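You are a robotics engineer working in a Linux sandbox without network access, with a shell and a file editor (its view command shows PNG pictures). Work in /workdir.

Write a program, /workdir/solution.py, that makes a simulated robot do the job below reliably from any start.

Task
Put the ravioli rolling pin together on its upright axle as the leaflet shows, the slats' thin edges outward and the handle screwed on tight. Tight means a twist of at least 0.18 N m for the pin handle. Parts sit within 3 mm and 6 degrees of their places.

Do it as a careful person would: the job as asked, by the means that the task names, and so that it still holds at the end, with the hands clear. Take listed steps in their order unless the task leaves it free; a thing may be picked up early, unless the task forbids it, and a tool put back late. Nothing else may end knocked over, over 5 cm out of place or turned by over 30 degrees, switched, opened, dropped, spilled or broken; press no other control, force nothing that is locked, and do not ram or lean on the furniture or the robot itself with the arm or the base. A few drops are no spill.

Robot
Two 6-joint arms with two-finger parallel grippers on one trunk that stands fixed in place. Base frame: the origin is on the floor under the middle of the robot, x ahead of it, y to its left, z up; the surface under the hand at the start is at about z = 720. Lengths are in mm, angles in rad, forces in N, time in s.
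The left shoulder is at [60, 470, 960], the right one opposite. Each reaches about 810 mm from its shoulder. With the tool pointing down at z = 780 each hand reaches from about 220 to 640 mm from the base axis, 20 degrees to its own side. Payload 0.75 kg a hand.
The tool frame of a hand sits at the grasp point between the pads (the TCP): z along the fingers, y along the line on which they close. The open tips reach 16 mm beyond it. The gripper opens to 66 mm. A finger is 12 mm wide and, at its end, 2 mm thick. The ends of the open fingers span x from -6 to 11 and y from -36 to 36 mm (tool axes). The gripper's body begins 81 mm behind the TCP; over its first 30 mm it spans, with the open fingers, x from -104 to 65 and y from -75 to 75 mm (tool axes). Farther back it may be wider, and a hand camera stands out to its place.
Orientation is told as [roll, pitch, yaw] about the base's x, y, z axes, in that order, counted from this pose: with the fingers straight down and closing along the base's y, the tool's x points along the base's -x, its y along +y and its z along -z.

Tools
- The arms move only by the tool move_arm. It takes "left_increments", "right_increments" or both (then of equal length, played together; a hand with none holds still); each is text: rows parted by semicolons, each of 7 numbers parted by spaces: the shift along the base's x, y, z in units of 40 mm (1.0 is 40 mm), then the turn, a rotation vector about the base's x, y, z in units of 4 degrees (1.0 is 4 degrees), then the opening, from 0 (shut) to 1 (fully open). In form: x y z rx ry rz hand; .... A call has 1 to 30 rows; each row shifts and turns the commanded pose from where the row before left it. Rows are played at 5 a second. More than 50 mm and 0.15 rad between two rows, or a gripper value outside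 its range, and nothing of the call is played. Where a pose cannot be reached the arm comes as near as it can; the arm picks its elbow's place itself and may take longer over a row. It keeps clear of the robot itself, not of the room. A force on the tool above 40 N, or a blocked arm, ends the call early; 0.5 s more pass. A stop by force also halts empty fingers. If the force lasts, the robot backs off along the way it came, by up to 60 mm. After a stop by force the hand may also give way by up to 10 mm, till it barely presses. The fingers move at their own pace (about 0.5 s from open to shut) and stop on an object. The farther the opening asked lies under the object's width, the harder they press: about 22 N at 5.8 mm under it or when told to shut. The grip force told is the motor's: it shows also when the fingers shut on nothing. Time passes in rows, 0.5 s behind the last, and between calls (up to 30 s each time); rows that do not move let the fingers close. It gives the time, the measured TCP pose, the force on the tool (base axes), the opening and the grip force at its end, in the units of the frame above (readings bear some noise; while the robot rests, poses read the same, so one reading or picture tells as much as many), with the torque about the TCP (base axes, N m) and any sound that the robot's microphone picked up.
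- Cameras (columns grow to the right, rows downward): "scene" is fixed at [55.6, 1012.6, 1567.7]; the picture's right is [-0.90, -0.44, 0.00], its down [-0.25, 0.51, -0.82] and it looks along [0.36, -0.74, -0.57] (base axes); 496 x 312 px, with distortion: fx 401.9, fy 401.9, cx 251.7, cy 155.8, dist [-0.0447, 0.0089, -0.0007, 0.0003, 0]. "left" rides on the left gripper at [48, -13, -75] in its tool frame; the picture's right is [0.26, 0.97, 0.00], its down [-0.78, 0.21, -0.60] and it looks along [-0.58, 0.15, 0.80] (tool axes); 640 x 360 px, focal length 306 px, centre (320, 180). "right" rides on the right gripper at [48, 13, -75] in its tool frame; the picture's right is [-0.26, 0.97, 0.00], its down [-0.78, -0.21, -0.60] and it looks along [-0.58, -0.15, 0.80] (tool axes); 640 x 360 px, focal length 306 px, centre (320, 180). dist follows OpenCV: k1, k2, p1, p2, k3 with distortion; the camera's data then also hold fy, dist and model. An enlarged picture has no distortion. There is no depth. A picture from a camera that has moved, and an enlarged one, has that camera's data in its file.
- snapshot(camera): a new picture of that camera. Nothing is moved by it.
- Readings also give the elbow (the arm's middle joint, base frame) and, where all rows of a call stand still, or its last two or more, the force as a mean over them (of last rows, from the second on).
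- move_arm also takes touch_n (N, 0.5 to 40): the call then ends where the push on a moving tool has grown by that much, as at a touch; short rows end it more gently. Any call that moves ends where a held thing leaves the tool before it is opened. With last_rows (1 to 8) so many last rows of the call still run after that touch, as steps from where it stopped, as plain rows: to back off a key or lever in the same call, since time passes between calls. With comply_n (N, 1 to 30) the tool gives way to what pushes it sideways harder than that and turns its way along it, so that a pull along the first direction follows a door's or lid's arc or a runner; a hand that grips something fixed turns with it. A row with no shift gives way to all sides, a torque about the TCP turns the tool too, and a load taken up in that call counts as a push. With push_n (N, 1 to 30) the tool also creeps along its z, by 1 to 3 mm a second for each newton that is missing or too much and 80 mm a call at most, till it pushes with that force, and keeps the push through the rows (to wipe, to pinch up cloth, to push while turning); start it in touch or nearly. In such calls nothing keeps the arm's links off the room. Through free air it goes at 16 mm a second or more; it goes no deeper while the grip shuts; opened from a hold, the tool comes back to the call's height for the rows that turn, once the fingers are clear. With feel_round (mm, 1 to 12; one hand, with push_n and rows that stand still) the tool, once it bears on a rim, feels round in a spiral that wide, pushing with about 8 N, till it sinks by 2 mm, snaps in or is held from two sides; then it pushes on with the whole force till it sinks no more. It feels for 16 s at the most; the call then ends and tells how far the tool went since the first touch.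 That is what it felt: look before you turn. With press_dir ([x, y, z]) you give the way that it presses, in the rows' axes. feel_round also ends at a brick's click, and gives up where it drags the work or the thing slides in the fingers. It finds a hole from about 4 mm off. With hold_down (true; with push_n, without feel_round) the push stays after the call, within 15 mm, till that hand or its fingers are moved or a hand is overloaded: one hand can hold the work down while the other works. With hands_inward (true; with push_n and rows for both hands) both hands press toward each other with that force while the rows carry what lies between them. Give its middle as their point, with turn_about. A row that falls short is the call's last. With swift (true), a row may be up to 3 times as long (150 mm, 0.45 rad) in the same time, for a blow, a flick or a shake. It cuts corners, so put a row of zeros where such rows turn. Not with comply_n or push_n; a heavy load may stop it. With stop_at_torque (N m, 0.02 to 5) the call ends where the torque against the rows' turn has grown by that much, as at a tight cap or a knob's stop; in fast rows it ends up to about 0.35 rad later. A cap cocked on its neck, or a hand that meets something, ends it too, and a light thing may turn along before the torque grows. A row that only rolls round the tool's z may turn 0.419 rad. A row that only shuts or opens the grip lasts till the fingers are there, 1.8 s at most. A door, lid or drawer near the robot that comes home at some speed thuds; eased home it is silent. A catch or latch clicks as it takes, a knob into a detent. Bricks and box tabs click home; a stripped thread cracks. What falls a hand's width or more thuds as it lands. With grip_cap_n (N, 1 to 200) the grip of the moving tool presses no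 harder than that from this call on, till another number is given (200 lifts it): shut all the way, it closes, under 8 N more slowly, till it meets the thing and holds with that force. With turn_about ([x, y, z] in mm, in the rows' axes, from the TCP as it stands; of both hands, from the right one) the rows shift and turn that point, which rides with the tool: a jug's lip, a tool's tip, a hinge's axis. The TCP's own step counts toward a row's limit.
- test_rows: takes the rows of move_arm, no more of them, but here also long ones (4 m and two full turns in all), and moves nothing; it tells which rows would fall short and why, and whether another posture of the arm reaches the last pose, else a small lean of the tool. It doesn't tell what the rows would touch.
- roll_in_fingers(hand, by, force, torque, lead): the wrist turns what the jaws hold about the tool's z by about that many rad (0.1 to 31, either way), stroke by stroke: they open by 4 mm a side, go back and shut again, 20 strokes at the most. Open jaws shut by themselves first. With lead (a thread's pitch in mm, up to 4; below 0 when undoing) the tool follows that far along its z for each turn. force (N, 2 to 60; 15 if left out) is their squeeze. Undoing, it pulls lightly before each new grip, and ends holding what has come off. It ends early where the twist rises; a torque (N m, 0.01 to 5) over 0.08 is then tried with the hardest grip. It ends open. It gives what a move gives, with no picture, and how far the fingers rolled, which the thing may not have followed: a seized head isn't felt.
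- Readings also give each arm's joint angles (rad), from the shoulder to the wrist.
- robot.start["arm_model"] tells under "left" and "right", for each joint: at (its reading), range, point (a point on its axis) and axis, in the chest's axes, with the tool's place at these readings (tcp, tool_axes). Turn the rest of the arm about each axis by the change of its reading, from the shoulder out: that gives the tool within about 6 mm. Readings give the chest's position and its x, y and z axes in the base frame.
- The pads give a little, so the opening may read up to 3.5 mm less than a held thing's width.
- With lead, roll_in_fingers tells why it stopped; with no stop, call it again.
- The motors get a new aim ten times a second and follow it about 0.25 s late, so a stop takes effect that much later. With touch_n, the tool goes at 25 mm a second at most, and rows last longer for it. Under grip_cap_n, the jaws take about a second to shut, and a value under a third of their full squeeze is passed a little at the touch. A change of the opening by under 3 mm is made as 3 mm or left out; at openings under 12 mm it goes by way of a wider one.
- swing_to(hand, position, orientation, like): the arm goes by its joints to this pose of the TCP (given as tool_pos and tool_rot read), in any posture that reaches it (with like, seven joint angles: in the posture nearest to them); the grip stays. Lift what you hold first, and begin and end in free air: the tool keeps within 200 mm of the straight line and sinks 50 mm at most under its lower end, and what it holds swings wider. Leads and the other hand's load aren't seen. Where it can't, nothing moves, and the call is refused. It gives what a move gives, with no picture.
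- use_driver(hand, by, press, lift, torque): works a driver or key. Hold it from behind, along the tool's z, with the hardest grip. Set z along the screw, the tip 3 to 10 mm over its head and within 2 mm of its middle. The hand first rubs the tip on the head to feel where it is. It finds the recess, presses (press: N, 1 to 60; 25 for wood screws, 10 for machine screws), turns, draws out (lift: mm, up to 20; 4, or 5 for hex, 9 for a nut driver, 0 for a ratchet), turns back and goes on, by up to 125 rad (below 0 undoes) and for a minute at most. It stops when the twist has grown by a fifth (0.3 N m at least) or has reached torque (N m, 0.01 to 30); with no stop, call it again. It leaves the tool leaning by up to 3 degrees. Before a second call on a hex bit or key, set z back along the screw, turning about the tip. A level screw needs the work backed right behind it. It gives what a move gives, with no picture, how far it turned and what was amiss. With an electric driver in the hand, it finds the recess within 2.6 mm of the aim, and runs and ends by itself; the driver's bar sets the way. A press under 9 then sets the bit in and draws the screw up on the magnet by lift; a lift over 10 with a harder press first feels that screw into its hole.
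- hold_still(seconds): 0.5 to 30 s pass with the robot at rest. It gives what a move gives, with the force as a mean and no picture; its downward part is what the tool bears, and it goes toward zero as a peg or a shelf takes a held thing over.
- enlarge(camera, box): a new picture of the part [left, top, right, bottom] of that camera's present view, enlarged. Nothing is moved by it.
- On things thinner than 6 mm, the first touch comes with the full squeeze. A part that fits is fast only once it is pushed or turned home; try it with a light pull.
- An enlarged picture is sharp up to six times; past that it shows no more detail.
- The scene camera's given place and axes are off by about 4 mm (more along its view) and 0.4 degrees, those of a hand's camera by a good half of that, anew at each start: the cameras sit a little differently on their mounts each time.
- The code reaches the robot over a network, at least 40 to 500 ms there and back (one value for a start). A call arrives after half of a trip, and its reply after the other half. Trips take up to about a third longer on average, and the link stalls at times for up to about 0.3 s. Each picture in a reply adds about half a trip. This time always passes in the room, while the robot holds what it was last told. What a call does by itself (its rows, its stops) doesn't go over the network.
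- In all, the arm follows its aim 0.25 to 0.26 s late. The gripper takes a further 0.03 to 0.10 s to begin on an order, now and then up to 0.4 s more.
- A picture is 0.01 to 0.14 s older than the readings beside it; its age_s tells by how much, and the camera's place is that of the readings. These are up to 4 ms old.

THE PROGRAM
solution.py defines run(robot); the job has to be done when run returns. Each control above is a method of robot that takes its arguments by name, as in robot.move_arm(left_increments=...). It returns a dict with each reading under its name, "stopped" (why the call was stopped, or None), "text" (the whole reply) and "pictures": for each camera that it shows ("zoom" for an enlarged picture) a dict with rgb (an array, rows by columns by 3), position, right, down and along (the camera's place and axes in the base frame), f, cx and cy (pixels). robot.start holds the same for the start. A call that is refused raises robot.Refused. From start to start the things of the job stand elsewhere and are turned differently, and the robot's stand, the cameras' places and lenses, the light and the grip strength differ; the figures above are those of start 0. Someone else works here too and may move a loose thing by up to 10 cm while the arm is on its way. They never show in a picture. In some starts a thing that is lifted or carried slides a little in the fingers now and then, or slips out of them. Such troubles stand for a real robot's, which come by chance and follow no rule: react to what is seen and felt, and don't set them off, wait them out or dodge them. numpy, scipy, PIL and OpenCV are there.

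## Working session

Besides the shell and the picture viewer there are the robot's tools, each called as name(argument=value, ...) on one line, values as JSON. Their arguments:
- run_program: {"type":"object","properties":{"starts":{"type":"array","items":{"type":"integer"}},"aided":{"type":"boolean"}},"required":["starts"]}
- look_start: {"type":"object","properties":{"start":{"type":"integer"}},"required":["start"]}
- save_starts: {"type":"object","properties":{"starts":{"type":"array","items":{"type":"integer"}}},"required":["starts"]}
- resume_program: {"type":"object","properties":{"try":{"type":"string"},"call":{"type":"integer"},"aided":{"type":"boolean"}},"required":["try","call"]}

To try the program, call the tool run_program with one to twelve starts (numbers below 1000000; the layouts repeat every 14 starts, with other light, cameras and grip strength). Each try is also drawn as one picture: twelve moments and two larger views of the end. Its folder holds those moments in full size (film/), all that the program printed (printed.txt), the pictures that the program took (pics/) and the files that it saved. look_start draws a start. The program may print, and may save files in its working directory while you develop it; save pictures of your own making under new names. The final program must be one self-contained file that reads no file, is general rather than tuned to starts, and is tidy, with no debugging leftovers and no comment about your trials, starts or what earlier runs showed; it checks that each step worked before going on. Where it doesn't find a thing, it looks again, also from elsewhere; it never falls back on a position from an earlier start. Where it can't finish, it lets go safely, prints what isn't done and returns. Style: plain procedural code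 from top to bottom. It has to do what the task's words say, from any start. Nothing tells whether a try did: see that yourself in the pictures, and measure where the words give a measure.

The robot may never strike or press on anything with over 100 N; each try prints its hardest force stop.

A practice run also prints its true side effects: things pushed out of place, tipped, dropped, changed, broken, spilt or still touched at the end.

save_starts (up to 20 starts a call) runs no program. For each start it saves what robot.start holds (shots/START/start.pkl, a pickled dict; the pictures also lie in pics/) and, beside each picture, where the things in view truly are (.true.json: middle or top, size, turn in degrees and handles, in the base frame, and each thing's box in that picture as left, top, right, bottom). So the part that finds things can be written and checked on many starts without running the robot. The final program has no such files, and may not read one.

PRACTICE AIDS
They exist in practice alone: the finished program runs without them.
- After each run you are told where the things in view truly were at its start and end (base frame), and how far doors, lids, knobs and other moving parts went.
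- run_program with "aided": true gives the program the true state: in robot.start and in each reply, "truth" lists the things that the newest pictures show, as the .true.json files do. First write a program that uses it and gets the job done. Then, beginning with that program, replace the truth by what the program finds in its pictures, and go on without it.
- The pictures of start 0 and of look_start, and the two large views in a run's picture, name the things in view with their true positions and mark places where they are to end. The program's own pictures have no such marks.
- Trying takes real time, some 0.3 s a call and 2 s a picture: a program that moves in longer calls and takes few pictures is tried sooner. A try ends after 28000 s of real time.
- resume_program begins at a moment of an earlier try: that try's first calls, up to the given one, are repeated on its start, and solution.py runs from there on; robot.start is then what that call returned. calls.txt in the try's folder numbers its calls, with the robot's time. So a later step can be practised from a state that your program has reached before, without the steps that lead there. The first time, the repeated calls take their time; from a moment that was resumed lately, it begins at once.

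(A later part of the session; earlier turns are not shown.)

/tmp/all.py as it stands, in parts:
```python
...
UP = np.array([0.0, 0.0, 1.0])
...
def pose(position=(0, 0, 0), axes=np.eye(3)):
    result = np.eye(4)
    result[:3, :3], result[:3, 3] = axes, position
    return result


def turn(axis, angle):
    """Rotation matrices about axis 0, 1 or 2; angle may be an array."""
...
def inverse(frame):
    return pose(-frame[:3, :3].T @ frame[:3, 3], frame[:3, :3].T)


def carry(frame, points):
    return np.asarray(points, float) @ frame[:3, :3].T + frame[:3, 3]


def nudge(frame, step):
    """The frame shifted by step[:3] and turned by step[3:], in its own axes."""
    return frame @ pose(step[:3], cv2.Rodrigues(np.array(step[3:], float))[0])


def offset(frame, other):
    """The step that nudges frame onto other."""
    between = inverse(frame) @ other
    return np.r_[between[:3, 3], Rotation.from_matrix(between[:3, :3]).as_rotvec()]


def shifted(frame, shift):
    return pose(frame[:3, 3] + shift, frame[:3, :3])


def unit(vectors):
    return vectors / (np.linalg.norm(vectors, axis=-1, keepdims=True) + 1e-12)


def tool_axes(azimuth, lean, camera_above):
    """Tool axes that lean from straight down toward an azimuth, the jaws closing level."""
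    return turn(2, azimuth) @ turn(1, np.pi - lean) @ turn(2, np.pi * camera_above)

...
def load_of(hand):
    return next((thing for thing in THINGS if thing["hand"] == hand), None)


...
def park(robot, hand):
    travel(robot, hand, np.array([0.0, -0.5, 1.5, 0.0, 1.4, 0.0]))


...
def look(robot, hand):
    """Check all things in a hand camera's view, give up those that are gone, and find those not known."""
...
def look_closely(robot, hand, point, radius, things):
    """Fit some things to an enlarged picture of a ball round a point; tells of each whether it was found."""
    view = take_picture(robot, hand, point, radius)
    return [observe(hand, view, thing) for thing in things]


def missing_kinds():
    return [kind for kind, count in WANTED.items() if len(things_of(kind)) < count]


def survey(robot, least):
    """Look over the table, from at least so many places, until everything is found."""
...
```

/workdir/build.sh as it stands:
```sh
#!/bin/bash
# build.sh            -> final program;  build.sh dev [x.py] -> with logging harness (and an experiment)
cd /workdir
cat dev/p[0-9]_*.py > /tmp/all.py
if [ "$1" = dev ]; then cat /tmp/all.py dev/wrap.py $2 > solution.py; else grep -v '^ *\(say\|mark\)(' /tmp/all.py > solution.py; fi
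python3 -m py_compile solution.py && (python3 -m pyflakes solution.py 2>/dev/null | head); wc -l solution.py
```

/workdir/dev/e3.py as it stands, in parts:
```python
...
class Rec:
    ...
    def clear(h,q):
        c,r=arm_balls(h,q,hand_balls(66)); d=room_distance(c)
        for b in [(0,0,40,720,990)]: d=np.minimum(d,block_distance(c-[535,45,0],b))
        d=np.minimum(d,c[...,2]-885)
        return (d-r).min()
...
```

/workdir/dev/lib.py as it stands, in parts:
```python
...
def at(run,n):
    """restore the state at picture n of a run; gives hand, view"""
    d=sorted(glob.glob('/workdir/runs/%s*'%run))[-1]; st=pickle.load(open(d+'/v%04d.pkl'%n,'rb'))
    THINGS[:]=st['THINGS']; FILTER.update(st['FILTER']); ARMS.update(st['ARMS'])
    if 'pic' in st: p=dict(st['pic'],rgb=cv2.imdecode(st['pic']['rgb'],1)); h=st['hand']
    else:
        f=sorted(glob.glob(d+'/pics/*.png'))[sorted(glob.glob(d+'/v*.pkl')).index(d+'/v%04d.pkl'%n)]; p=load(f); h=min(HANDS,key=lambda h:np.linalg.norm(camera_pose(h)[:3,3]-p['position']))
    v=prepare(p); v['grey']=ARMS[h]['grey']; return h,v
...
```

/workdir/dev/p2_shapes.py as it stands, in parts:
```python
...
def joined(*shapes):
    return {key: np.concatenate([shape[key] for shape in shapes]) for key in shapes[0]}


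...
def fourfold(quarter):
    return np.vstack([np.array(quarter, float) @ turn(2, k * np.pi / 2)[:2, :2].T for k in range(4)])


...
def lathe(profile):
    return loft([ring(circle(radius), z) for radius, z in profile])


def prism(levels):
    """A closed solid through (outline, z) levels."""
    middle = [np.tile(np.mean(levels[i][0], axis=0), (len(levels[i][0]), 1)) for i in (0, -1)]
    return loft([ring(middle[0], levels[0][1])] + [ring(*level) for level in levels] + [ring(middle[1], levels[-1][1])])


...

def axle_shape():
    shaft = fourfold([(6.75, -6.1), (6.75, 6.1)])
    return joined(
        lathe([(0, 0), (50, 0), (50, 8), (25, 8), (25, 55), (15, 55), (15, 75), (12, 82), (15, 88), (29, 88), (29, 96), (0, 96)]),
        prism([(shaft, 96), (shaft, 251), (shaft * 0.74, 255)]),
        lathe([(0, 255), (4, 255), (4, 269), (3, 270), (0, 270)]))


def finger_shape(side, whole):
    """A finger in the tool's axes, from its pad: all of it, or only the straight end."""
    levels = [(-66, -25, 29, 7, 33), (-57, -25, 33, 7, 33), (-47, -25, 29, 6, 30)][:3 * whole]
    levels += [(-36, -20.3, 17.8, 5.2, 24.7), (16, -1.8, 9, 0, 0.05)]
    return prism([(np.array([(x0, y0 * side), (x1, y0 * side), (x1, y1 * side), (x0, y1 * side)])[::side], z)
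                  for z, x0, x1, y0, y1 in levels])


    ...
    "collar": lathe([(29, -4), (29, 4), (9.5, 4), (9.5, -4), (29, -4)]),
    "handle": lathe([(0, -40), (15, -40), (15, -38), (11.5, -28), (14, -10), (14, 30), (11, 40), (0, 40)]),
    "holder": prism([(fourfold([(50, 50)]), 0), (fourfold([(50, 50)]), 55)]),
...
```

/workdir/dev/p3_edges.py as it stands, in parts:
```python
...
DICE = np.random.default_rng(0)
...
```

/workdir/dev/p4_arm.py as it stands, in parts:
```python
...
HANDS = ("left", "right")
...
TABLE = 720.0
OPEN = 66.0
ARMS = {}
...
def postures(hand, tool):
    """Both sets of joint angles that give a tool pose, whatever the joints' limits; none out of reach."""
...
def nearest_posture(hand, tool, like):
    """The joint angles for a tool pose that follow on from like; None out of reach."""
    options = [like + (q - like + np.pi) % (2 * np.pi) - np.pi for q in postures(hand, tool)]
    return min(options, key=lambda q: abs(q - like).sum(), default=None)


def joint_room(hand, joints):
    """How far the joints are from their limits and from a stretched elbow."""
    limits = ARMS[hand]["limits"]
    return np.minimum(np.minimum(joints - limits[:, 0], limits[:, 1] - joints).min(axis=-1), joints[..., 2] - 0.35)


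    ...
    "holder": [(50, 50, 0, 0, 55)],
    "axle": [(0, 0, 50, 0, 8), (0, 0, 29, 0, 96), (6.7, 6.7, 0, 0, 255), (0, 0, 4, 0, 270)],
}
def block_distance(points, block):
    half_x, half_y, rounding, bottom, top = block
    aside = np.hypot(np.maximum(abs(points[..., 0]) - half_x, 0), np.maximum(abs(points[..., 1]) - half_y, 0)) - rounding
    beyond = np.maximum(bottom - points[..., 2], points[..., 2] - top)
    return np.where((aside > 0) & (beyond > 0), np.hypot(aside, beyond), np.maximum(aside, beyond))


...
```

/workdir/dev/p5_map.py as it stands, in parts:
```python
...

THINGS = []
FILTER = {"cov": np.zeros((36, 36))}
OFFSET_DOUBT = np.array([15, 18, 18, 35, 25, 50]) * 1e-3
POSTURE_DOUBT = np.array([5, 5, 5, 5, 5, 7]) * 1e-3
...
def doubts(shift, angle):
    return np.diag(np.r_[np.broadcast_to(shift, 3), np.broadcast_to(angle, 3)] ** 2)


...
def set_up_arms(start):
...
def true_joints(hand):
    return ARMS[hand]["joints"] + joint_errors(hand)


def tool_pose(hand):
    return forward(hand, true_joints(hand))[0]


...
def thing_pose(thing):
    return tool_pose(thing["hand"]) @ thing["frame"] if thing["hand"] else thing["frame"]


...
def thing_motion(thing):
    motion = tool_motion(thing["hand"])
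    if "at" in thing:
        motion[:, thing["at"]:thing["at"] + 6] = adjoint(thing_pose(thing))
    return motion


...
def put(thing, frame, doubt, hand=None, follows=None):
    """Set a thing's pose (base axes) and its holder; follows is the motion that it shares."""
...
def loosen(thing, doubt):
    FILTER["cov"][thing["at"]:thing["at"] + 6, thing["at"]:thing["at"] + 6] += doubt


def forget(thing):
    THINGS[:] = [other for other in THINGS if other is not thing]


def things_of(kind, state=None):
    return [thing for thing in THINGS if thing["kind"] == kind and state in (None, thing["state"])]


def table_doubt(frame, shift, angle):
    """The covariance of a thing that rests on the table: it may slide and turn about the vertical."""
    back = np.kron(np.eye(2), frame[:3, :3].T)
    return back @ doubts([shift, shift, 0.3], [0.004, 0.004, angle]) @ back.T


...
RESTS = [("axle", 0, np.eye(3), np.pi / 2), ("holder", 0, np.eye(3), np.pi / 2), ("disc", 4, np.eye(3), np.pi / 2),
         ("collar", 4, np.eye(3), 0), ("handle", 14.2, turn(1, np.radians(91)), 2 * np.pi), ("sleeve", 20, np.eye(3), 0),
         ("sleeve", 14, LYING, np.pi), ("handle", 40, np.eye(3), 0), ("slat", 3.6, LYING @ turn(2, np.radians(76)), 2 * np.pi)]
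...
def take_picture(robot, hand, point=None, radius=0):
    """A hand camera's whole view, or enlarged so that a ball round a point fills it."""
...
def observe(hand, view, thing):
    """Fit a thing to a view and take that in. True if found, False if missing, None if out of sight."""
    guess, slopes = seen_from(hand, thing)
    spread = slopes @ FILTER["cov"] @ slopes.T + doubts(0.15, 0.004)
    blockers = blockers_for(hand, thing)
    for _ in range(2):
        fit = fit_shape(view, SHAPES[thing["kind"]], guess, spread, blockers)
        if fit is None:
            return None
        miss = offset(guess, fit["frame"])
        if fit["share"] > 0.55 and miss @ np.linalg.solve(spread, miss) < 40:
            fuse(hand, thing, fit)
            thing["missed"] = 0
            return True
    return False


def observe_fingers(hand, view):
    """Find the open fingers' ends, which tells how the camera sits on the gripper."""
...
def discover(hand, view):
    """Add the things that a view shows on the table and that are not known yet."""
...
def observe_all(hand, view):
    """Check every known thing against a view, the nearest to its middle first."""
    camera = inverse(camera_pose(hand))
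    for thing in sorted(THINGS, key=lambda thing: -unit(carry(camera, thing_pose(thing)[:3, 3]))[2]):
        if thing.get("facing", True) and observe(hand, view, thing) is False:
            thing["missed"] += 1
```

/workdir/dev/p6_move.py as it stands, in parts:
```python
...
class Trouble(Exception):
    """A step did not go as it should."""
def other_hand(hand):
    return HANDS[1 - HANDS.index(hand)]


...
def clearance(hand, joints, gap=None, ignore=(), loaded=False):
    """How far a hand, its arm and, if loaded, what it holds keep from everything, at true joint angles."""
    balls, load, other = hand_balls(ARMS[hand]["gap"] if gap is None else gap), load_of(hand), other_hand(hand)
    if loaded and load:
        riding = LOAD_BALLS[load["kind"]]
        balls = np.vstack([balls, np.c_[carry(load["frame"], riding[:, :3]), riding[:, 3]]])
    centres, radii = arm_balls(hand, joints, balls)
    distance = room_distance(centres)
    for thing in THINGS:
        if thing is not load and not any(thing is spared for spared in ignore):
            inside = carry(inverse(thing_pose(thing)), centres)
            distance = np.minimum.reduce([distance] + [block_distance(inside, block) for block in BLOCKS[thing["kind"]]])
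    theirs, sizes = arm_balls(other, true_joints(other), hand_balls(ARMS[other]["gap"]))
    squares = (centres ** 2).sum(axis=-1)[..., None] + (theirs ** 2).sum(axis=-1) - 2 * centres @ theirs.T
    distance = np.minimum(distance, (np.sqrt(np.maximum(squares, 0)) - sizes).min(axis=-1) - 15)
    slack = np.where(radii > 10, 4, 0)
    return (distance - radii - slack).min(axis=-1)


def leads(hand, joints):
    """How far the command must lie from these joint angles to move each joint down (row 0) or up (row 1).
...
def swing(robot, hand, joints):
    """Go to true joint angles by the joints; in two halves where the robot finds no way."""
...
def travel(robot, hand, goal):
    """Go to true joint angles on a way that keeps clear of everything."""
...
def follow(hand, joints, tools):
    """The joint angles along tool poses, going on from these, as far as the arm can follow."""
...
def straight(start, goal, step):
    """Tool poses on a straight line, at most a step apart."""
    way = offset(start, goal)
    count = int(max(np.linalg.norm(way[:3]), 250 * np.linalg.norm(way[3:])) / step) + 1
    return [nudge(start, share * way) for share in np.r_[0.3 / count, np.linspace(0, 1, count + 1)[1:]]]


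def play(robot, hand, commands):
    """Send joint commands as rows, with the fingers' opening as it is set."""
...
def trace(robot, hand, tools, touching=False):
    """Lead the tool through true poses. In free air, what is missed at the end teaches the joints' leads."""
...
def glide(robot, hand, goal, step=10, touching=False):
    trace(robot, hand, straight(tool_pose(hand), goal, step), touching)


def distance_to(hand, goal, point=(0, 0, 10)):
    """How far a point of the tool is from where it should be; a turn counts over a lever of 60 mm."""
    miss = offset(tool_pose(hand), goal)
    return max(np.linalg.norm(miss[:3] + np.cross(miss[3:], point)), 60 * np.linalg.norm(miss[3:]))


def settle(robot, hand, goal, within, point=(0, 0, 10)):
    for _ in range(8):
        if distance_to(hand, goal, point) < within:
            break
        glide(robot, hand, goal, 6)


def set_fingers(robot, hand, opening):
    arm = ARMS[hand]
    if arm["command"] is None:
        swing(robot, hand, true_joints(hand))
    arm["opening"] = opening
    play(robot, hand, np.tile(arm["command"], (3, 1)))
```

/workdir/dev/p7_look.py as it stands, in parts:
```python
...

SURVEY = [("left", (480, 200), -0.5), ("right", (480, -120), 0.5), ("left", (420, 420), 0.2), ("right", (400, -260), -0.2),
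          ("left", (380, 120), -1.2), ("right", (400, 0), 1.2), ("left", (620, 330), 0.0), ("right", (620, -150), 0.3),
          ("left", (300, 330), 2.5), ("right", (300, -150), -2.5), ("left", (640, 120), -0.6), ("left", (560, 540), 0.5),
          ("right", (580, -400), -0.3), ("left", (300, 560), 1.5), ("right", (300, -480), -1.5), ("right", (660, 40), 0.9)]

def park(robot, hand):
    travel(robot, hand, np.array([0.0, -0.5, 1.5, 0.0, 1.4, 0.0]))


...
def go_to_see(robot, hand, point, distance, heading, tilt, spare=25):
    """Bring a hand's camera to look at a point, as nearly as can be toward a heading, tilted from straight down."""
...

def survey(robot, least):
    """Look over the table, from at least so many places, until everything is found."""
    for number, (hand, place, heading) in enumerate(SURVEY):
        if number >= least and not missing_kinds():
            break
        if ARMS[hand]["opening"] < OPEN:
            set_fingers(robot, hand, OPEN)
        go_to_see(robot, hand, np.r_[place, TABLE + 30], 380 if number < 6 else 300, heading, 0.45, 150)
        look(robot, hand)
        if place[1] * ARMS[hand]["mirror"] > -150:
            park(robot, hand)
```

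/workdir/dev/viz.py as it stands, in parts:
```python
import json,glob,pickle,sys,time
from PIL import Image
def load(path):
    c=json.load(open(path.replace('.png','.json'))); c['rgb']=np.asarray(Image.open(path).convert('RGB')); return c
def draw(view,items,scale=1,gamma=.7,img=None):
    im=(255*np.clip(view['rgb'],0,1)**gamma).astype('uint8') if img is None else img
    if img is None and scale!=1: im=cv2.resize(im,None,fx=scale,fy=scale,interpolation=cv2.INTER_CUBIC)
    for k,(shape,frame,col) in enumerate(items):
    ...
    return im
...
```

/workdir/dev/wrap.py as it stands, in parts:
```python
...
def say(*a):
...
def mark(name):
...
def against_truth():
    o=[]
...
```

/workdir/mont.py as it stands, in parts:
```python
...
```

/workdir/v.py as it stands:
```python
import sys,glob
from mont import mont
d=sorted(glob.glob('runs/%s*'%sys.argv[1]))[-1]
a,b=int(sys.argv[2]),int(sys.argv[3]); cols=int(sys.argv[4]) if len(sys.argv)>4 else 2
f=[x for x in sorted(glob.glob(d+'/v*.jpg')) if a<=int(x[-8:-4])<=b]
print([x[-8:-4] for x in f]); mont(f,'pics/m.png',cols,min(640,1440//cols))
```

View /workdir/pics/m.png

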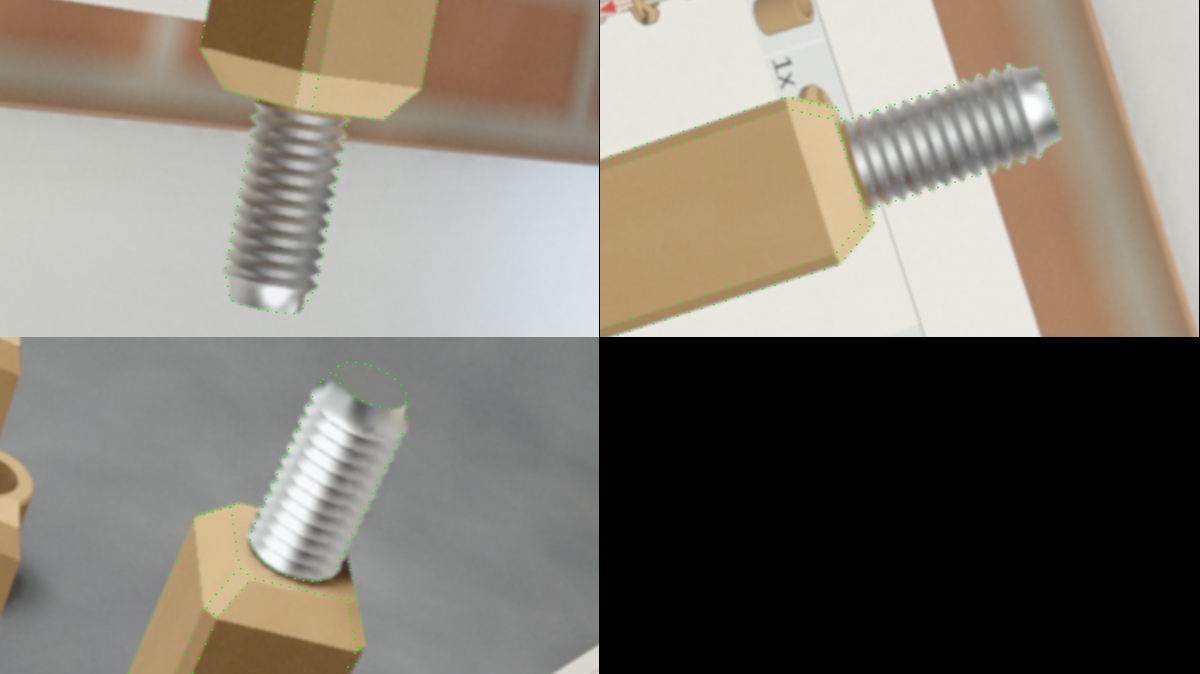

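```bash
cd /workdir && python3 - <<'EOF'
p='dev/p2_shapes.py'; s=open(p).read()
a=s.index("def axle_shape"); b=s.index("def finger_shape")
s=s[:a]+'''def axle_shape():
    stand = [(0, 0), (50, 0), (50, 7.6), (27, 7.6), (27, 57.3), (13, 57.3), (13, 64), (10.5, 76), (15, 88)]
    shaft, top = fourfold([(6.95, -6), (6.95, 6)]), fourfold([(5, -4.1), (5, 4.1)])
    return joined(lathe(stand + [(29, 88), (29, 96), (0, 96)]), prism([(shaft, 96), (shaft, 250.6), (top, 253.7)]),
                  lathe([(0, 253.7), (3.75, 253.7), (3.75, 268), (3, 270), (0, 270)]))


'''+s[b:]
s=s.replace("lathe([(0, -40), (15, -40), (15, -38), (11.5, -28), (14, -10), (14, 30), (11, 40), (0, 40)])","lathe([(0, -40), (15, -40), (10.5, -28), (13, -16), (13, 34), (9.5, 40), (0, 40)])")
open(p,'w').write(s)
p='dev/p4_arm.py'; s=open(p).read()
s=s.replace('(6.7, 6.7, 0, 0, 255)','(7, 7, 0, 0, 254)')
open(p,'w').write(s)
p='dev/p5_map.py'; s=open(p).read()
s=s.replace('("handle", 14.2, turn(1, np.radians(91)), 2 * np.pi)','("handle", 13.9, turn(1, np.radians(91.5)), 2 * np.pi)')
s=s.replace('''        if fit["share"] > 0.55 and miss''','''        if fit["share"] > 0.48 and miss''')
open(p,'w').write(s)
p='dev/p6_move.py'; s=open(p).read()
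s=s.replace("[block_distance(inside, block) for block in","[block_distance(inside, block) - 2 for block in")
s+='''

def relax(robot, hand):
    """Stop pressing: command the place where the arm is."""
    arm = ARMS[hand]
    if arm["command"] is None:
        swing(robot, hand, true_joints(hand))
    play(robot, hand, np.tile(arm["joints"] + leads(hand, arm["joints"]).mean(axis=0), (2, 1)))
'''
open(p,'w').write(s)
EOF
cat > dev/p8_work.py <<'EOF'

# ---------------------------------------------------------------- picking and placing

PAD = np.array([2.0, 0.0, 11.5])
FINGER_CORNERS = np.array([(x, y, 16) for x in (-1.8, 9) for y in (-33, 33)])
WIDTHS = {"disc": 58, "collar": 58, "sleeve": 28, "handle": 26, "slat": 14}
OPENINGS = {"disc": OPEN, "collar": OPEN, "sleeve": 52, "handle": 52, "slat": 34}
HALF_LENGTHS = {"disc": 4, "collar": 4, "sleeve": 20, "handle": 40, "slat": 76}
AXLE_TOP = 270
HOVER = 50 * UP


def axle_pose():
    return things_of("axle")[0]["frame"]


def grips(thing):
    """Tool poses at which the jaws could take a thing from the table."""
    frame, kind = thing["frame"], thing["kind"]
    if abs(frame[2, 2]) > 0.7:
        point, azimuths = frame[:3, 3] + (kind == "sleeve") * 5 * UP, np.radians(np.arange(0, 360, 7.5))
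        leans = (45, 35, 20) if kind == "sleeve" else (40, 30, 15)
    else:
        point = carry(frame, [0, 0, 8 * (kind == "handle")])
        azimuths, leans = np.arctan2(frame[1, 2], frame[0, 2]) + np.array([0, np.pi]), (1, 10, 20, 30, 40)
    for azimuth, lean, camera_above in itertools.product(azimuths, np.radians(leans), (True, False)):
        tool = pose(point, tool_axes(azimuth, lean, camera_above)) @ pose(-PAD)
        yield shifted(tool, UP * max(0, TABLE + 1.2 - carry(tool, FINGER_CORNERS)[:, 2].min()))


def comfort(hand, path):
    """From 0 to 1: how well joint angles keep off their limits and off a straight wrist."""
    return np.clip(min(joint_room(hand, path).min() / 0.3, (abs(path[:, 4]).min() - 0.12) / 0.3, (1.85 - abs(path[:, 4]).max()) / 0.2), 0, 1)


def best_line(hand, start, end, count=4):
    """The easiest joint angles along a straight way of the tool, with their comfort."""
    best = (0, None)
    for joints in postures(hand, start):
        if joint_room(hand, joints) > 0.05:
            path = follow(hand, joints, [nudge(start, share * offset(start, end)) for share in np.linspace(0, 1, count)])
            if len(path) == count and comfort(hand, path) > best[0]:
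                best = (comfort(hand, path), path)
    return best


def rate_approach(hand, thing, tool):
    """How good a way from above to a tool pose at a thing is (0 for none), and the joint angles above."""
    ease, path = best_line(hand, shifted(tool, HOVER), tool)
    if ease == 0:
        return 0, None
    room = clearance(hand, path, OPENINGS[thing["kind"]], [thing] + things_of("holder") * (thing["kind"] == "slat"))
    spare = clearance(hand, path, OPENINGS[thing["kind"]] + 12, [thing]).min()
    return (room.min() > 0.3 and room[0] > 12) * (ease + 0.5 * (spare > 0.3)), path[0]


def seats(kind, height):
    """All poses in the axle's axes at which a part is in its place."""
    flips = [np.eye(3)] + [turn(0, np.pi)] * (kind != "handle")
    yaws = np.radians(np.arange(0, 360, 90 if kind == "disc" else 7.5))
    return [pose([0, 0, height], turn(2, yaw) @ flip) for yaw in yaws for flip in flips]


def rate_seat(hand, thing, seat, held, known):
    """How good the way down the axle is for a part held like that: rating, joint angles above, and drop left."""
    tool = axle_pose() @ seat @ inverse(held)
    key = tuple(np.round(tool[:3, :3].ravel() * 25))
    if key not in known:
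        known[key] = (0, None, 0)
        lift = AXLE_TOP + 20 + HALF_LENGTHS[thing["kind"]] - seat[2, 3]
        ease, path = best_line(hand, shifted(tool, lift * UP), tool, 12) if tool[2, 2] < 0.4 else (0, None)
        if ease > 0:
            room = np.minimum.accumulate(clearance(hand, path, OPENINGS[thing["kind"]], [thing]))
            drop = lift * min(1, (room < 1).sum() / 11)
            if drop < max(lift - 70, 1):
                known[key] = (ease + 0.6 * (tool[2, 0] > 0) + 0.5 * (1 - drop / 150) + 0.01 * min(room[-1], 15), path[0], drop)
    return known[key]


def best_seat(hand, thing, height, held, known):
    options = [(*rate_seat(hand, thing, seat, held, known), seat) for seat in seats(thing["kind"], height)]
    return max(options, key=lambda option: option[0])


def plan_pick(hand, thing, height=None):
    """The best grip on a thing, for its place at a height of the axle if given: rating, grip, joint angles above."""
    best, known = (0, None, None), {}
    for tool in grips(thing):
        rating, joints = rate_approach(hand, thing, tool)
        if rating > 0 and height is None:
            rating += 0.5 * (tool[2, 0] > 0) - 0.3 * tool[2, 2]
        elif rating > 0:
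            placing = best_seat(hand, thing, height, inverse(tool) @ thing["frame"], known)[0]
            rating = (placing > 0) * (rating + 1.5 * placing)
        if rating > best[0]:
            best = (rating, inverse(thing["frame"]) @ tool, joints)
    return best


def grasp(robot, hand, thing):
    """Shut the fingers on a thing, which centres it between them."""
    set_fingers(robot, hand, 0)
    set_fingers(robot, hand, 0)
    say("gap", thing["kind"], ARMS[hand]["gap"], robot.last[hand + "_grasp_force"])
    if not -5.5 < ARMS[hand]["gap"] - WIDTHS[thing["kind"]] < 2.5:
        set_fingers(robot, hand, OPENINGS[thing["kind"]])
        raise Trouble("the fingers did not get hold of the %s" % thing["kind"])
    held = inverse(tool_pose(hand)) @ thing_pose(thing)
    held[1, 3] = 0
    put(thing, tool_pose(hand) @ held, doubts(1.0, 0.04), hand)
    thing.update(state="held", width=WIDTHS[thing["kind"]])


def see_load(robot, hand, thing, eye, point=(0, 0, 0), radius=None):
    """Find how a thing lies in the fingers, also after a slide."""
    view = take_picture(robot, eye, carry(thing_pose(thing), point), radius or max(HALF_LENGTHS[thing["kind"]] + 8, 34))
    for shift, angle in ((0, 0), (2, 0.06), (6, 0.2)):
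        loosen(thing, doubts(shift, angle))
        if observe(eye, view, thing):
            return view
    raise Trouble("the %s is not to be seen in the fingers" % thing["kind"])


def pick(robot, hand, thing, grip, above):
    travel(robot, hand, above)
    set_fingers(robot, hand, OPEN)
    look(robot, hand)
    if thing["missed"]:
        forget(thing)
        raise Trouble("the %s is not where it was" % thing["kind"])
    if OPENINGS[thing["kind"]] < OPEN:
        set_fingers(robot, hand, OPENINGS[thing["kind"]])
    for lift in (14, 0):
        glide(robot, hand, shifted(thing["frame"] @ grip, (lift + 2) * UP))
        settle(robot, hand, shifted(thing["frame"] @ grip, (lift + 1) * UP), 1.5)
        if look_closely(robot, hand, carry(thing["frame"] @ grip, PAD), 36, [thing]) == [False]:
            glide(robot, hand, shifted(tool_pose(hand), HOVER))
            forget(thing)
            raise Trouble("the %s is not where it was" % thing["kind"])
    settle(robot, hand, thing["frame"] @ grip, 0.9)
    try:
        grasp(robot, hand, thing)
    finally:
        glide(robot, hand, shifted(tool_pose(hand), HOVER))


def back_off(robot, hand, distance=55):
    """Draw the fingers back and up, by the freest straight way."""
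    tool, options = tool_pose(hand), []
    level = unit(tool[:3, 2] * [1, 1, 0])
    for direction in (-tool[:3, 2], unit(UP - level), UP, -level, unit(0.4 * UP - level)):
        tools = straight(tool, shifted(tool, distance * direction), 8)
        path = follow(hand, true_joints(hand), tools)
        if len(path) == len(tools):
            options.append((np.minimum(clearance(hand, path), 20).sum(), tools))
    if options:
        trace(robot, hand, max(options, key=lambda option: option[0])[1])


def let_go(robot, hand, thing, frame, doubt, follows, state):
    relax(robot, hand)
    put(thing, frame, doubt, follows=follows)
    thing["state"] = state
    set_fingers(robot, hand, OPENINGS[thing["kind"]])


def put_down(robot, hand, thing):
    """Set a held thing on a free spot of the table that both arms reach."""
    see_load(robot, hand, thing, hand)
    _, height, axes, _ = min((rest for rest in RESTS if rest[0] == thing["kind"]),
                             key=lambda rest: abs(abs(rest[2][2, 2]) - abs(thing_pose(thing)[2, 2])))
    options = []
    for x, y in DICE.uniform([300, -120], [470, 200], (60, 2)):
        room = min(np.hypot(*(thing_pose(other)[:2, 3] - [x, y])) - 45 * (other["state"] != "loose") for other in THINGS if other is not thing)
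        options.append((min(room, 110) - 0.2 * np.hypot(x - 380, y - 60), x, y))
    for _, x, y in sorted(options, reverse=True):
        frames = [pose([x, y, TABLE + height], turn(2, yaw) @ axes @ flip) for yaw in np.radians(np.arange(0, 360, 15))
                  for flip in (np.eye(3), turn(2, np.pi / 2), turn(2, np.pi), turn(2, -np.pi / 2))[:1]]
        rating, above, frame = max(((*rate_approach(hand, thing, shifted(frame @ inverse(thing["frame"]), UP)), frame) for frame in frames),
                                   key=lambda option: option[0])
        if rating > 0.8:
            break
    else:
        raise Trouble("no free spot for the %s" % thing["kind"])
    travel(robot, hand, above)
    look(robot, hand)
    see_load(robot, hand, thing, hand)
    glide(robot, hand, shifted(frame @ inverse(thing["frame"]), 6 * UP))
    glide(robot, hand, shifted(frame @ inverse(thing["frame"]), -4 * UP), 4, touching=True)
    say("touch", thing_pose(thing)[2, 3] - frame[2, 3])
    frame[:2, 3] = thing_pose(thing)[:2, 3]
    let_go(robot, hand, thing, frame, table_doubt(frame, 2, 0.05), None, "loose")
    glide(robot, hand, shifted(tool_pose(hand), HOVER))
    look(robot, hand)


def fetch(robot, kind, height):
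    """Get a part of this kind into the left hand, held so that it can go to its place."""
    for _ in range(6):
        if not things_of(kind, "loose"):
            survey(robot, 0)
        loose = things_of(kind, "loose")
        if not loose:
            raise Trouble("no %s is to be found" % kind)
        (rating, grip, above), thing = max(((plan_pick("left", thing, height), thing) for thing in loose), key=lambda option: option[0][0])
        say("direct", kind, float(rating), thing["frame"][:3, 3])
        if rating > 0:
            pick(robot, "left", thing, grip, above)
            return thing
        (rating, grip, above), hand, thing = max(((plan_pick(hand, thing), hand, thing) for thing in loose for hand in HANDS),
                                                 key=lambda option: option[0][0])
        if rating == 0:
            raise Trouble("no hand can reach the %s" % kind)
        park(robot, other_hand(hand))
        pick(robot, hand, thing, grip, above)
        put_down(robot, hand, thing)
        park(robot, hand)
    raise Trouble("the %s can't be taken as needed" % kind)


def thread_on(robot, thing, height):
    """Lower a held disc, sleeve or collar down the axle to its height."""
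    axle, half = things_of("axle")[0], HALF_LENGTHS[thing["kind"]]
    see_load(robot, "left", thing, "left")
    rating, above, drop, seat = best_seat("left", thing, height, thing["frame"], {})
    say("seat", float(rating), float(drop), above)
    if rating == 0:
        raise Trouble("the %s lies wrong in the fingers" % thing["kind"])

    def tool_at(level):
        return axle_pose() @ shifted(seat, (level - height) * UP) @ inverse(thing["frame"])

    start = AXLE_TOP + half + 3
    aside = shifted(tool_at(start + 15), -45 * unit(tool_at(start)[:3, 2] * [1, 1, 0]))
    travel(robot, "left", nearest_posture("left", aside, above))
    look_closely(robot, "left", carry(axle_pose(), [0, 0, 240]), 45, [axle])
    for _ in range(4):
        glide(robot, "left", tool_at(start + 8))
        for _ in range(4):
            settle(robot, "left", tool_at(start), 0.7, thing["frame"][:3, 3])
            loosen(thing, doubts(0.3, 0.01))
            observe("left", see_load(robot, "left", thing, "left"), axle)
            if distance_to("left", tool_at(start), thing["frame"][:3, 3]) < 0.9:
                break
        for level in (max(height + drop, 228 + half - 10), height + drop):
            glide(robot, "left", tool_at(level - 3), 5, touching=True)
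            miss = offset(tool_at(level - 3) @ thing["frame"], thing_pose(thing))
            say("lower", level, miss[:3], np.degrees(miss[3:]), robot.last["left_force"])
            if abs(miss[2]) > 9:
                break
        else:
            let_go(robot, "left", thing, axle_pose() @ seat, doubts([0.3, 0.3, 0.5], [0.01, 0.01, 0.02]), thing_motion(axle), "placed")
            back_off(robot, "left")
            look(robot, "left")
            return
    raise Trouble("the %s won't go down the axle" % thing["kind"])
EOF
cat > dev/p9_run.py <<'EOF'


STACK = [("disc", 100), ("sleeve", 124), ("disc", 148), ("sleeve", 172), ("disc", 196), ("sleeve", 220), ("disc", 244)]


def get_ready(robot):
    set_up_arms(robot.start)
    for hand in HANDS:
        view = take_picture(robot, hand)
        observe_fingers(hand, view)
        observe_all(hand, view)
        discover(hand, view)
    for hand in HANDS:
        park(robot, hand)
    survey(robot, 6)
    for hand in HANDS[::-1]:
        park(robot, hand)
    say(missing_kinds(), against_truth())
    mark("surveyed")


def run(robot):
    get_ready(robot)
    for kind, height in STACK:
        thread_on(robot, fetch(robot, kind, height), height)
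        say(against_truth())
        mark("h%d" % height)
EOF
./build.sh dev
```

```text
1417 solution.py
```

run_program(starts=[0], aided=true)

```text
start 0: the program ran to its end; ended at 49 s after 27 calls; force stops 0; side effects: none; picture: runs/011_start0/film.png
truly, at the start (base frame, mm): notched disc middle [579.0, -175.0, 724.0], turned 169.0 degrees; spacer sleeve middle [251.0, 324.0, 740.0], turned 158.0 degrees; notched disc middle [343.0, -105.0, 724.0], turned 101.0 degrees; spacer sleeve middle [562.0, 340.0, 740.0], turned -32.0 degrees; notched disc middle [329.0, -289.0, 724.0], turned -2.0 degrees; spacer sleeve middle [676.0, 270.0, 740.0], turned 97.0 degrees; notched disc middle [476.0, -106.0, 724.0], turned -47.0 degrees; long slat middle [477.0, 208.0, 804.0], turned -180.0 degrees; long slat middle [533.0, 208.0, 804.0], turned -180.0 degrees; long slat middle [477.0, 152.0, 804.0], turned -180.0 degrees; long slat middle [533.0, 152.0, 804.0], turned -180.0 degrees; end collar middle [670.0, 119.0, 724.0], turned 34.0 degrees; pin handle middle [351.0, 142.0, 734.0], turned 177.0 degrees; pin axle middle [535.0, 20.0, 859.0], turned -90.0 degrees; slat holder middle [505.0, 180.0, 747.0], turned -90.0 degrees
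truly, at the end (base frame, mm): notched disc middle [579.0, -175.0, 724.0], turned 169.0 degrees; spacer sleeve middle [251.0, 324.0, 740.0], turned 158.0 degrees; notched disc middle [270.0, -99.0, 724.0], turned 104.0 degrees; spacer sleeve middle [562.0, 340.0, 740.0], turned -32.0 degrees; notched disc middle [329.0, -289.0, 724.0], turned -2.0 degrees; spacer sleeve middle [676.0, 270.0, 740.0], turned 97.0 degrees; notched disc middle [476.0, -106.0, 724.0], turned -47.0 degrees; long slat middle [477.0, 208.0, 804.0], turned -180.0 degrees; long slat middle [533.0, 208.0, 804.0], turned -180.0 degrees; long slat middle [477.0, 152.0, 804.0], turned -180.0 degrees; long slat middle [533.0, 152.0, 804.0], turned -180.0 degrees; end collar middle [670.0, 119.0, 724.0], turned 34.0 degrees; pin handle middle [351.0, 142.0, 734.0], turned 177.0 degrees; pin axle middle [535.0, 20.0, 859.0], turned -90.0 degrees; slat holder middle [505.0, 180.0, 747.0], turned -90.0 degrees
[27 48s]   obs l disc loose False share 0.00 251 [0.3 0.  0.1] [-0. -0.  0.]
[27 48s] Traceback (most recent call last):
  File "solution.py", line 1414, in run
    try: (dev_run if 'dev_run' in globals() else _run)(robot)
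         ~~~~~~~~~~~~~~~~~~~~~~~~~~~~~~~~~~~~~~~~~~~~~^^^^^^^
  File "solution.py", line 1342, in run
    thread_on(robot, fetch(robot, kind, height), height)
                     ~~~~~^^^^^^^^^^^^^^^^^^^^^
  File "solution.py", line 1269, in fetch
    pick(robot, "left", thing, grip, above)
    ~~~~^^^^^^^^^^^^^^^^^^^^^^^^^^^^^^^^^^^
  File "solution.py", line 1191, in pick
    raise Trouble("the %s is not where it was" % thing["kind"])
<run_path>.Trouble: the disc is not where it was

[27 48s] cpu 10.83
```

```bash
cd /workdir && python3 - <<'EOF'
p='dev/p5_map.py'; s=open(p).read()
s=s.replace('''def forget(thing):
    THINGS[:] = [other for other in THINGS if other is not thing]
''','''def forget(thing):
    """Give a thing up, and note where the search for it should begin."""
    LOST.append(np.clip(thing_pose(thing)[:2, 3], [260, -550], [640, 550]))
    THINGS[:] = [other for other in THINGS if other is not thing]
''')
s=s.replace('THINGS = []\n','THINGS = []\nLOST = []\n')
s=s.replace('''            return True
    return False

''','''            return True
    thing["missed"] += 2 if fit["share"] < 0.2 and fit["count"] > 120 else 1
    return False

''')
s=s.replace('''        if thing.get("facing", True) and observe(hand, view, thing) is False:
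            thing["missed"] += 1
''','''        if thing.get("facing", True):
            observe(hand, view, thing)
''')
open(p,'w').write(s)
p='dev/p7_look.py'; s=open(p).read()
a=s.index("def survey")
s=s[:a]+'''def survey(robot, least=0):
    """Look over the table until everything is found: where things were lost, then from at least so many other places."""
    near = [(HANDS[int(place[1] < 0)], place, heading) for heading in (0.0, 1.0, -1.0) for place in LOST]
    for number, (hand, place, heading) in enumerate(near + SURVEY):
        if number >= least and not missing_kinds():
            break
        if ARMS[hand]["opening"] < OPEN and not load_of(hand):
            set_fingers(robot, hand, OPEN)
        if not load_of(other_hand(hand)) and np.hypot(*(tool_pose(other_hand(hand))[:2, 3] - place)) < 350:
            park(robot, other_hand(hand))
        try:
            go_to_see(robot, hand, np.r_[place, TABLE + 30], 380 if number < 6 else 300, heading, 0.45, 150)
        except Trouble:
            continue
        look(robot, hand)
    LOST.clear()
'''
s=s.replace('''def park(robot, hand):
    travel(robot, hand, np.array([0.0, -0.5, 1.5, 0.0, 1.4, 0.0]))''','''def park(robot, hand):
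    if abs(true_joints(hand) - PARKED).max() > 0.1:
        travel(robot, hand, PARKED)''')
s=s.replace('SURVEY = [','PARKED = np.array([0.0, -0.5, 1.5, 0.0, 1.4, 0.0])\nSURVEY = [')
open(p,'w').write(s)
p='dev/p8_work.py'; s=open(p).read()
s=s.replace('''        if not things_of(kind, "loose"):
            survey(robot, 0)
''','''        if LOST or not things_of(kind, "loose"):
            survey(robot)
        park(robot, "right")
''')
s=s.replace('''    if thing["missed"]:
        forget(thing)
        raise''','''    if thing["missed"]:
        forget(thing)
        look(robot, hand)
        raise''')
open(p,'w').write(s)
p='dev/p9_run.py'; s=open(p).read()
a=s.index("def run(")
s=s[:a]+'''def recover(robot):
    """After a trouble: get the hands into free air and empty."""
    for hand in HANDS:
        if load_of(hand):
            glide(robot, hand, shifted(tool_pose(hand), 20 * UP))
            put_down(robot, hand, load_of(hand))
        elif clearance(hand, true_joints(hand)) < 20:
            back_off(robot, hand)


def persist(robot, step, *arguments):
    """Do a step, and begin it anew where it meets trouble."""
    for _ in range(5):
        try:
            return step(robot, *arguments)
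        except Trouble as trouble:
            say("TROUBLE", trouble)
            recover(robot)
    return step(robot, *arguments)


def stack(robot, kind, height):
    thread_on(robot, fetch(robot, kind, height), height)
    say(against_truth())
    mark("h%d" % height)


def run(robot):
    get_ready(robot)
    for kind, height in STACK:
        persist(robot, stack, kind, height)
'''
open(p,'w').write(s)
EOF
./build.sh dev
```

```text
1455 solution.py
```

run_program(starts=[0], aided=true)

```text
start 0: the program ran to its end; ended at 870 s after 522 calls; force stops 0; side effects: none; picture: runs/012_start0/film.png
truly, at the start (base frame, mm): notched disc middle [579.0, -175.0, 724.0], turned 169.0 degrees; spacer sleeve middle [251.0, 324.0, 740.0], turned 158.0 degrees; notched disc middle [343.0, -105.0, 724.0], turned 101.0 degrees; spacer sleeve middle [562.0, 340.0, 740.0], turned -32.0 degrees; notched disc middle [329.0, -289.0, 724.0], turned -2.0 degrees; spacer sleeve middle [676.0, 270.0, 740.0], turned 97.0 degrees; notched disc middle [476.0, -106.0, 724.0], turned -47.0 degrees; long slat middle [477.0, 208.0, 804.0], turned -180.0 degrees; long slat middle [533.0, 208.0, 804.0], turned -180.0 degrees; long slat middle [477.0, 152.0, 804.0], turned -180.0 degrees; long slat middle [533.0, 152.0, 804.0], turned -180.0 degrees; end collar middle [670.0, 119.0, 724.0], turned 34.0 degrees; pin handle middle [351.0, 142.0, 734.0], turned 177.0 degrees; pin axle middle [535.0, 20.0, 859.0], turned -90.0 degrees; slat holder middle [505.0, 180.0, 747.0], turned -90.0 degrees
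truly, at the end (base frame, mm): notched disc middle [535.0, 20.0, 964.0], turned 179.0 degrees; spacer sleeve middle [535.0, 20.0, 892.0], turned 31.0 degrees; notched disc middle [535.0, 20.0, 820.0], turned 178.0 degrees; spacer sleeve middle [535.0, 20.0, 844.0], turned 41.0 degrees; notched disc middle [535.0, 20.0, 916.0], turned -1.0 degrees; spacer sleeve middle [535.0, 20.0, 940.0], turned 68.0 degrees; notched disc middle [535.0, 20.0, 868.0], turned -1.0 degrees; long slat middle [477.0, 208.0, 804.0], turned -180.0 degrees; long slat middle [533.0, 208.0, 804.0], turned -180.0 degrees; long slat middle [477.0, 152.0, 804.0], turned -180.0 degrees; long slat middle [533.0, 152.0, 804.0], turned -180.0 degrees; end collar middle [670.0, 119.0, 724.0], turned 34.0 degrees; pin handle middle [351.0, 142.0, 734.0], turned 177.0 degrees; pin axle middle [535.0, 20.0, 859.0], turned -91.0 degrees; slat holder middle [505.0, 180.0, 747.0], turned -90.0 degrees; leaflet middle [829.0, 121.0, 853.0], turned -90.0 degrees
[522 869s] dis[0,4,0] sle[0,3,1] dis[-1,3,0] sle[0,3,1] dis[0,3,0] sle[0,3,0] dis[-1,3,0] sla[-1,3,0] sla[-1,3,0] sla[-1,3,0] sla[-1,3,0] col[0,3,0] han[-1,3,0] axl[-1,3,0] hol[-1,3,0]
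[522 869s] MARK h244
[522 869s] cpu 33.93
```

```bash
cd /workdir
head -75 runs/012_start0/say.txt | cut -c1-170; grep -c . runs/012_start0/say.txt; grep -E "TROUBLE|False|lower|gap|REFUSED|STOPPED|TEXT" runs/012_start0/say.txt | sed -n '8,200p' | cut -c1-150
```

```text
[2 0s]   obs r holder fixed False share 0.09 92 [-77.6  24.9 -58. ] [ 3.1  6.8 -3.7]
[21 38s] [] dis[0,0,0] sle[2,3,0] dis[1,1,0] sle[4,2,0] dis[0,1,0] sle[4,1,0] dis[1,1,0] sla[2,2,0] sla[2,2,0] sla[2,2,0] sla[2,2,0] col[3,0,0] han[2,2,0]
[21 38s] MARK surveyed
[21 38s] direct disc 4.00 [ 343.7 -104.3  724. ]
[26 46s]   obs l disc loose False share 0.03 252 [-1.  -2.2  2.9] [-0.3 -0.1 -0.1]
[27 46s] TROUBLE the disc is not where it was
[35 61s] direct disc 3.76 [394.9 -95.9 724. ]
[43 74s]   settle 2.04 -> 0.76 in 1
[44 74s]   obs l disc loose True share 0.90 252 [-0.8 -0.1  0.2] [-0.1  0.1 -0.1]
[46 78s]   settle 3.99 -> 0.79 in 1
[47 78s]   obs l disc loose True share 0.90 250 [0.4 0.1 0.4] [-0.2  0.1 -0. ]
[47 78s]   settle 0.37 -> 0.37 in 0
[49 83s] gap disc 56.70 22.30
[51 85s]   obs l disc held True share 0.89 246 [-0.1 -0.1 -0. ] [-0.2  0.4 -0.1]
[51 85s] seat 1.84 70.55 [ 0.9  0.7  0.7 -0.5  1.2 -2.4]
[58 97s]   obs l axle fixed True share 0.68 56 [0.8 1.3 0.5] [0.2 0.2 0. ]
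[67 113s]   settle 8.54 -> 1.35 in 8
[68 113s]   obs l disc held True share 0.88 246 [0.  0.1 0.1] [-0.1 -0.  -0.1]
[68 113s]   obs l axle fixed True share 0.85 39 [ 1.6 -0.7  1.2] [-0.1  0.1  0.3]
[76 126s]   settle 2.38 -> 5.82 in 8
[77 126s]   obs l disc held True share 0.88 247 [-0.   0.   0.1] [-0.1 -0.1  0. ]
[77 126s]   obs l axle fixed True share 0.74 38 [-0.8  0.1  1.1] [-0.1  0.2  0. ]
[85 140s]   settle 6.54 -> 1.37 in 8
[86 140s]   obs l disc held True share 0.88 247 [-0. -0.  0.] [ 0.  -0.1 -0. ]
[86 140s]   obs l axle fixed True share 0.82 40 [ 0.   0.5 -0.2] [ 0.   0.1 -0.1]
[94 154s]   settle 1.61 -> 3.90 in 8
[95 154s]   obs l disc held True share 0.89 247 [-0.  0.  0.] [-0.1 -0.1  0. ]
[95 154s]   obs l axle fixed True share 0.78 40 [ 0.3 -0.2 -0.1] [-0.1 -0.  -0. ]
[96 158s] lower 222 [-1.3 -1.   1.1] [-0.1  0.1 -0.2] [2.1, -1.5, 3.9]
[97 162s] lower 170.55 [-1.1  0.1 -0.2] [-0.2  0.1 -0.5] [1.5, -1.1, 2.9]
[101 168s] dis[-1,2,0] sle[1,4,0] dis[0,2,0] sle[2,4,0] dis[-1,2,0] sle[2,3,0] dis[0,2,0] sla[1,3,0] sla[1,3,0] sla[1,3,0] sla[1,3,0] col[1,2,0] han[0,3,0] axl[0,2,0] hol
[101 168s] MARK h100
[101 168s] direct sleeve 4.74 [563.7 343.6 740. ]
[113 192s]   settle 2.52 -> 0.57 in 3
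[114 192s]   obs l sleeve loose True share 0.91 224 [-0.   0.4  0.5] [-0.4  0.   0.1]
[116 196s]   settle 1.58 -> 0.87 in 1
[117 196s]   obs l sleeve loose True share 0.78 218 [-0.2 -0.1  0.2] [-0.3  0.1  0.1]
[119 200s]   settle 1.69 -> 0.61 in 2
[121 203s] gap sleeve 27.10 21.80
[123 206s]   obs l sleeve held True share 0.79 211 [0.1 0.2 0.4] [-0.7  0.2  0.3]
[123 206s] seat 2.16 0.00 [ 0.9  0.7  0.8 -0.6  1.1 -2.3]
[139 233s]   settle 8.86 -> 2.29 in 8
[140 233s]   obs l sleeve held True share 0.77 213 [-0.   0.1 -0.1] [0.1 0.2 0.2]
[140 233s]   obs l axle fixed True share 0.85 53 [-1.2 -1.3  2.8] [-0.2  0.5  0.3]
[148 248s]   settle 4.97 -> 2.33 in 8
[149 248s]   obs l sleeve held True share 0.77 214 [ 0.  0. -0.] [0.  0.  0.2]
[149 248s]   obs l axle fixed True share 0.87 55 [0.4 0.  0.1] [0.  0.  0.1]
[155 258s]   settle 2.39 -> 0.22 in 6
[156 258s]   obs l sleeve held True share 0.76 213 [-0.  0. -0.] [0.  0.  0.1]
[156 258s]   obs l axle fixed True share 0.87 46 [-0.4 -0.1  0.5] [0.  0.3 0.1]
[157 262s] lower 238 [0.8 0.2 3.2] [-0.2  0.   0.2] [2.3, -0.4, 2.7]
[158 269s] lower 124.00 [-1.6 -1.   3.4] [-0.2 -0.1 -0.4] [1.6, -1.1, 3.7]
[162 275s] dis[-1,2,0] sle[0,3,0] dis[0,2,0] sle[0,3,1] dis[-1,2,0] sle[1,3,0] dis[-1,2,0] sla[0,3,0] sla[0,3,0] sla[0,3,0] sla[0,3,0] col[0,2,0] han[-1,3,0] axl[-1,2,0] 
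[162 275s] MARK h124
[162 275s] direct disc 3.66 [ 475.2 -103.6  723.9]
[173 294s]   settle 2.39 -> 1.22 in 2
[174 294s]   obs l disc loose True share 0.92 251 [ 0.1 -0.4  1. ] [-0.1  0.1  0. ]
[175 297s]   settle 1.42 -> 1.42 in 0
[176 297s]   obs l disc loose True share 0.94 249 [-0.   0.5 -0.5] [0.  0.1 0.1]
[178 301s]   settle 2.31 -> 0.87 in 2
[180 304s] gap disc 56.70 21.60
[182 307s]   obs l disc held True share 0.93 249 [-0.1  0.1  0.4] [-0.1  0.4 -0.4]
[182 307s] seat 2.02 13.27 [ 0.9  0.7  0.8 -0.4  1.1 -2.4]
[190 320s]   obs l axle fixed True share 0.56 41 [-0.5 -0.5  1.1] [-0.2  0.2  0.1]
[194 328s]   settle 6.21 -> 0.64 in 3
[195 328s]   obs l disc held True share 0.87 249 [0.  0.  0.1] [-0.  -0.2  0.1]
[195 328s]   obs l axle fixed True share 0.85 26 [ 1.1 -0.4  0.6] [-0.1  0.   0.1]
[203 342s]   settle 1.30 -> 4.34 in 8
[204 342s]   obs l disc held True share 0.88 249 [0. 0. 0.] [-0.  -0.1  0. ]
[204 342s]   obs l axle fixed True share 0.79 28 [-0.1  0.1  0.6] [-0.1  0.1  0.1]
[212 356s]   settle 4.69 -> 2.50 in 8
[213 356s]   obs l disc held True share 0.86 249 [-0. -0.  0.] [ 0.  -0.1 -0. ]
[213 356s]   obs l axle fixed True share 0.88 32 [ 0.2 -0.5  1. ] [-0.1  0.  -0. ]
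[214 358s]   settle 1.89 -> 0.38 in 1
[215 358s]   obs l disc held True share 0.89 249 [0. 0. 0.] [ 0. -0.  0.]
204
[157 262s] lower 238 [0.8 0.2 3.2] [-0.2  0.   0.2] [2.3, -0.4, 2.7]
[158 269s] lower 124.00 [-1.6 -1.   3.4] [-0.2 -0.1 -0.4] [1.6, -1.1, 3.7]
[180 304s] gap disc 56.70 21.60
[216 363s] lower 222 [-1.6  1.1 -1.1] [ 0.2 -0.  -0.5] [1.1, -0.3, 3.2]
[217 367s] lower 161.27 [-0.9  0.9 -0.8] [-0.1  0.2 -0.5] [0.7, -1.9, 3.6]
[235 398s] gap sleeve 27.30 21.70
[252 427s] lower 238 [-0.6 -1.3 -1.5] [-0.1  0.1  0.1] [-4.2, 3.3, 1.5]
[253 431s] lower 172.00 [ 0.  -0.2  2.6] [ 0.3 -0.  -0.3] [1.8, -2.5, 4.7]
[271 461s] gap disc 56.70 21.80
[302 512s] gap disc 56.70 21.80
[342 577s] lower 222 [ 1.4 -1.9  5.2] [-0.4 -0.6 -0.1] [2.1, -1.9, 3.1]
[343 580s] lower 196.00 [ 0.9 -2.2  4.7] [-0.6 -0.3 -0.1] [2.8, -3.1, 3.6]
[378 638s] gap sleeve 27.10 21.90
[399 672s] lower 238 [ 0.3  0.4 -0.6] [ 0.1  0.2 -0. ] [2.1, -1.5, 3.1]
[400 675s] lower 220.00 [ 2.9 -0.4  3.1] [-0.2 -0.6  0.3] [7.9, -6.7, 7.4]
[426 717s] gap disc 56.70 21.40
[450 756s] gap disc 56.70 22.30
[488 815s] lower 244.00 [-4.  -4.5 14.5] [-1.8  1.1 -0.5] [4.2, -4.9, 10.1]
[517 861s] lower 244.00 [-1.2 -0.8  2.3] [-0.3  0.2 -0.2] [4.0, -3.4, 5.2]
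[518 863s] lower 244.00 [-1.9 -0.6  2. ] [-0.5  0.5 -0. ] [4.0, -4.2, 4.9]
```

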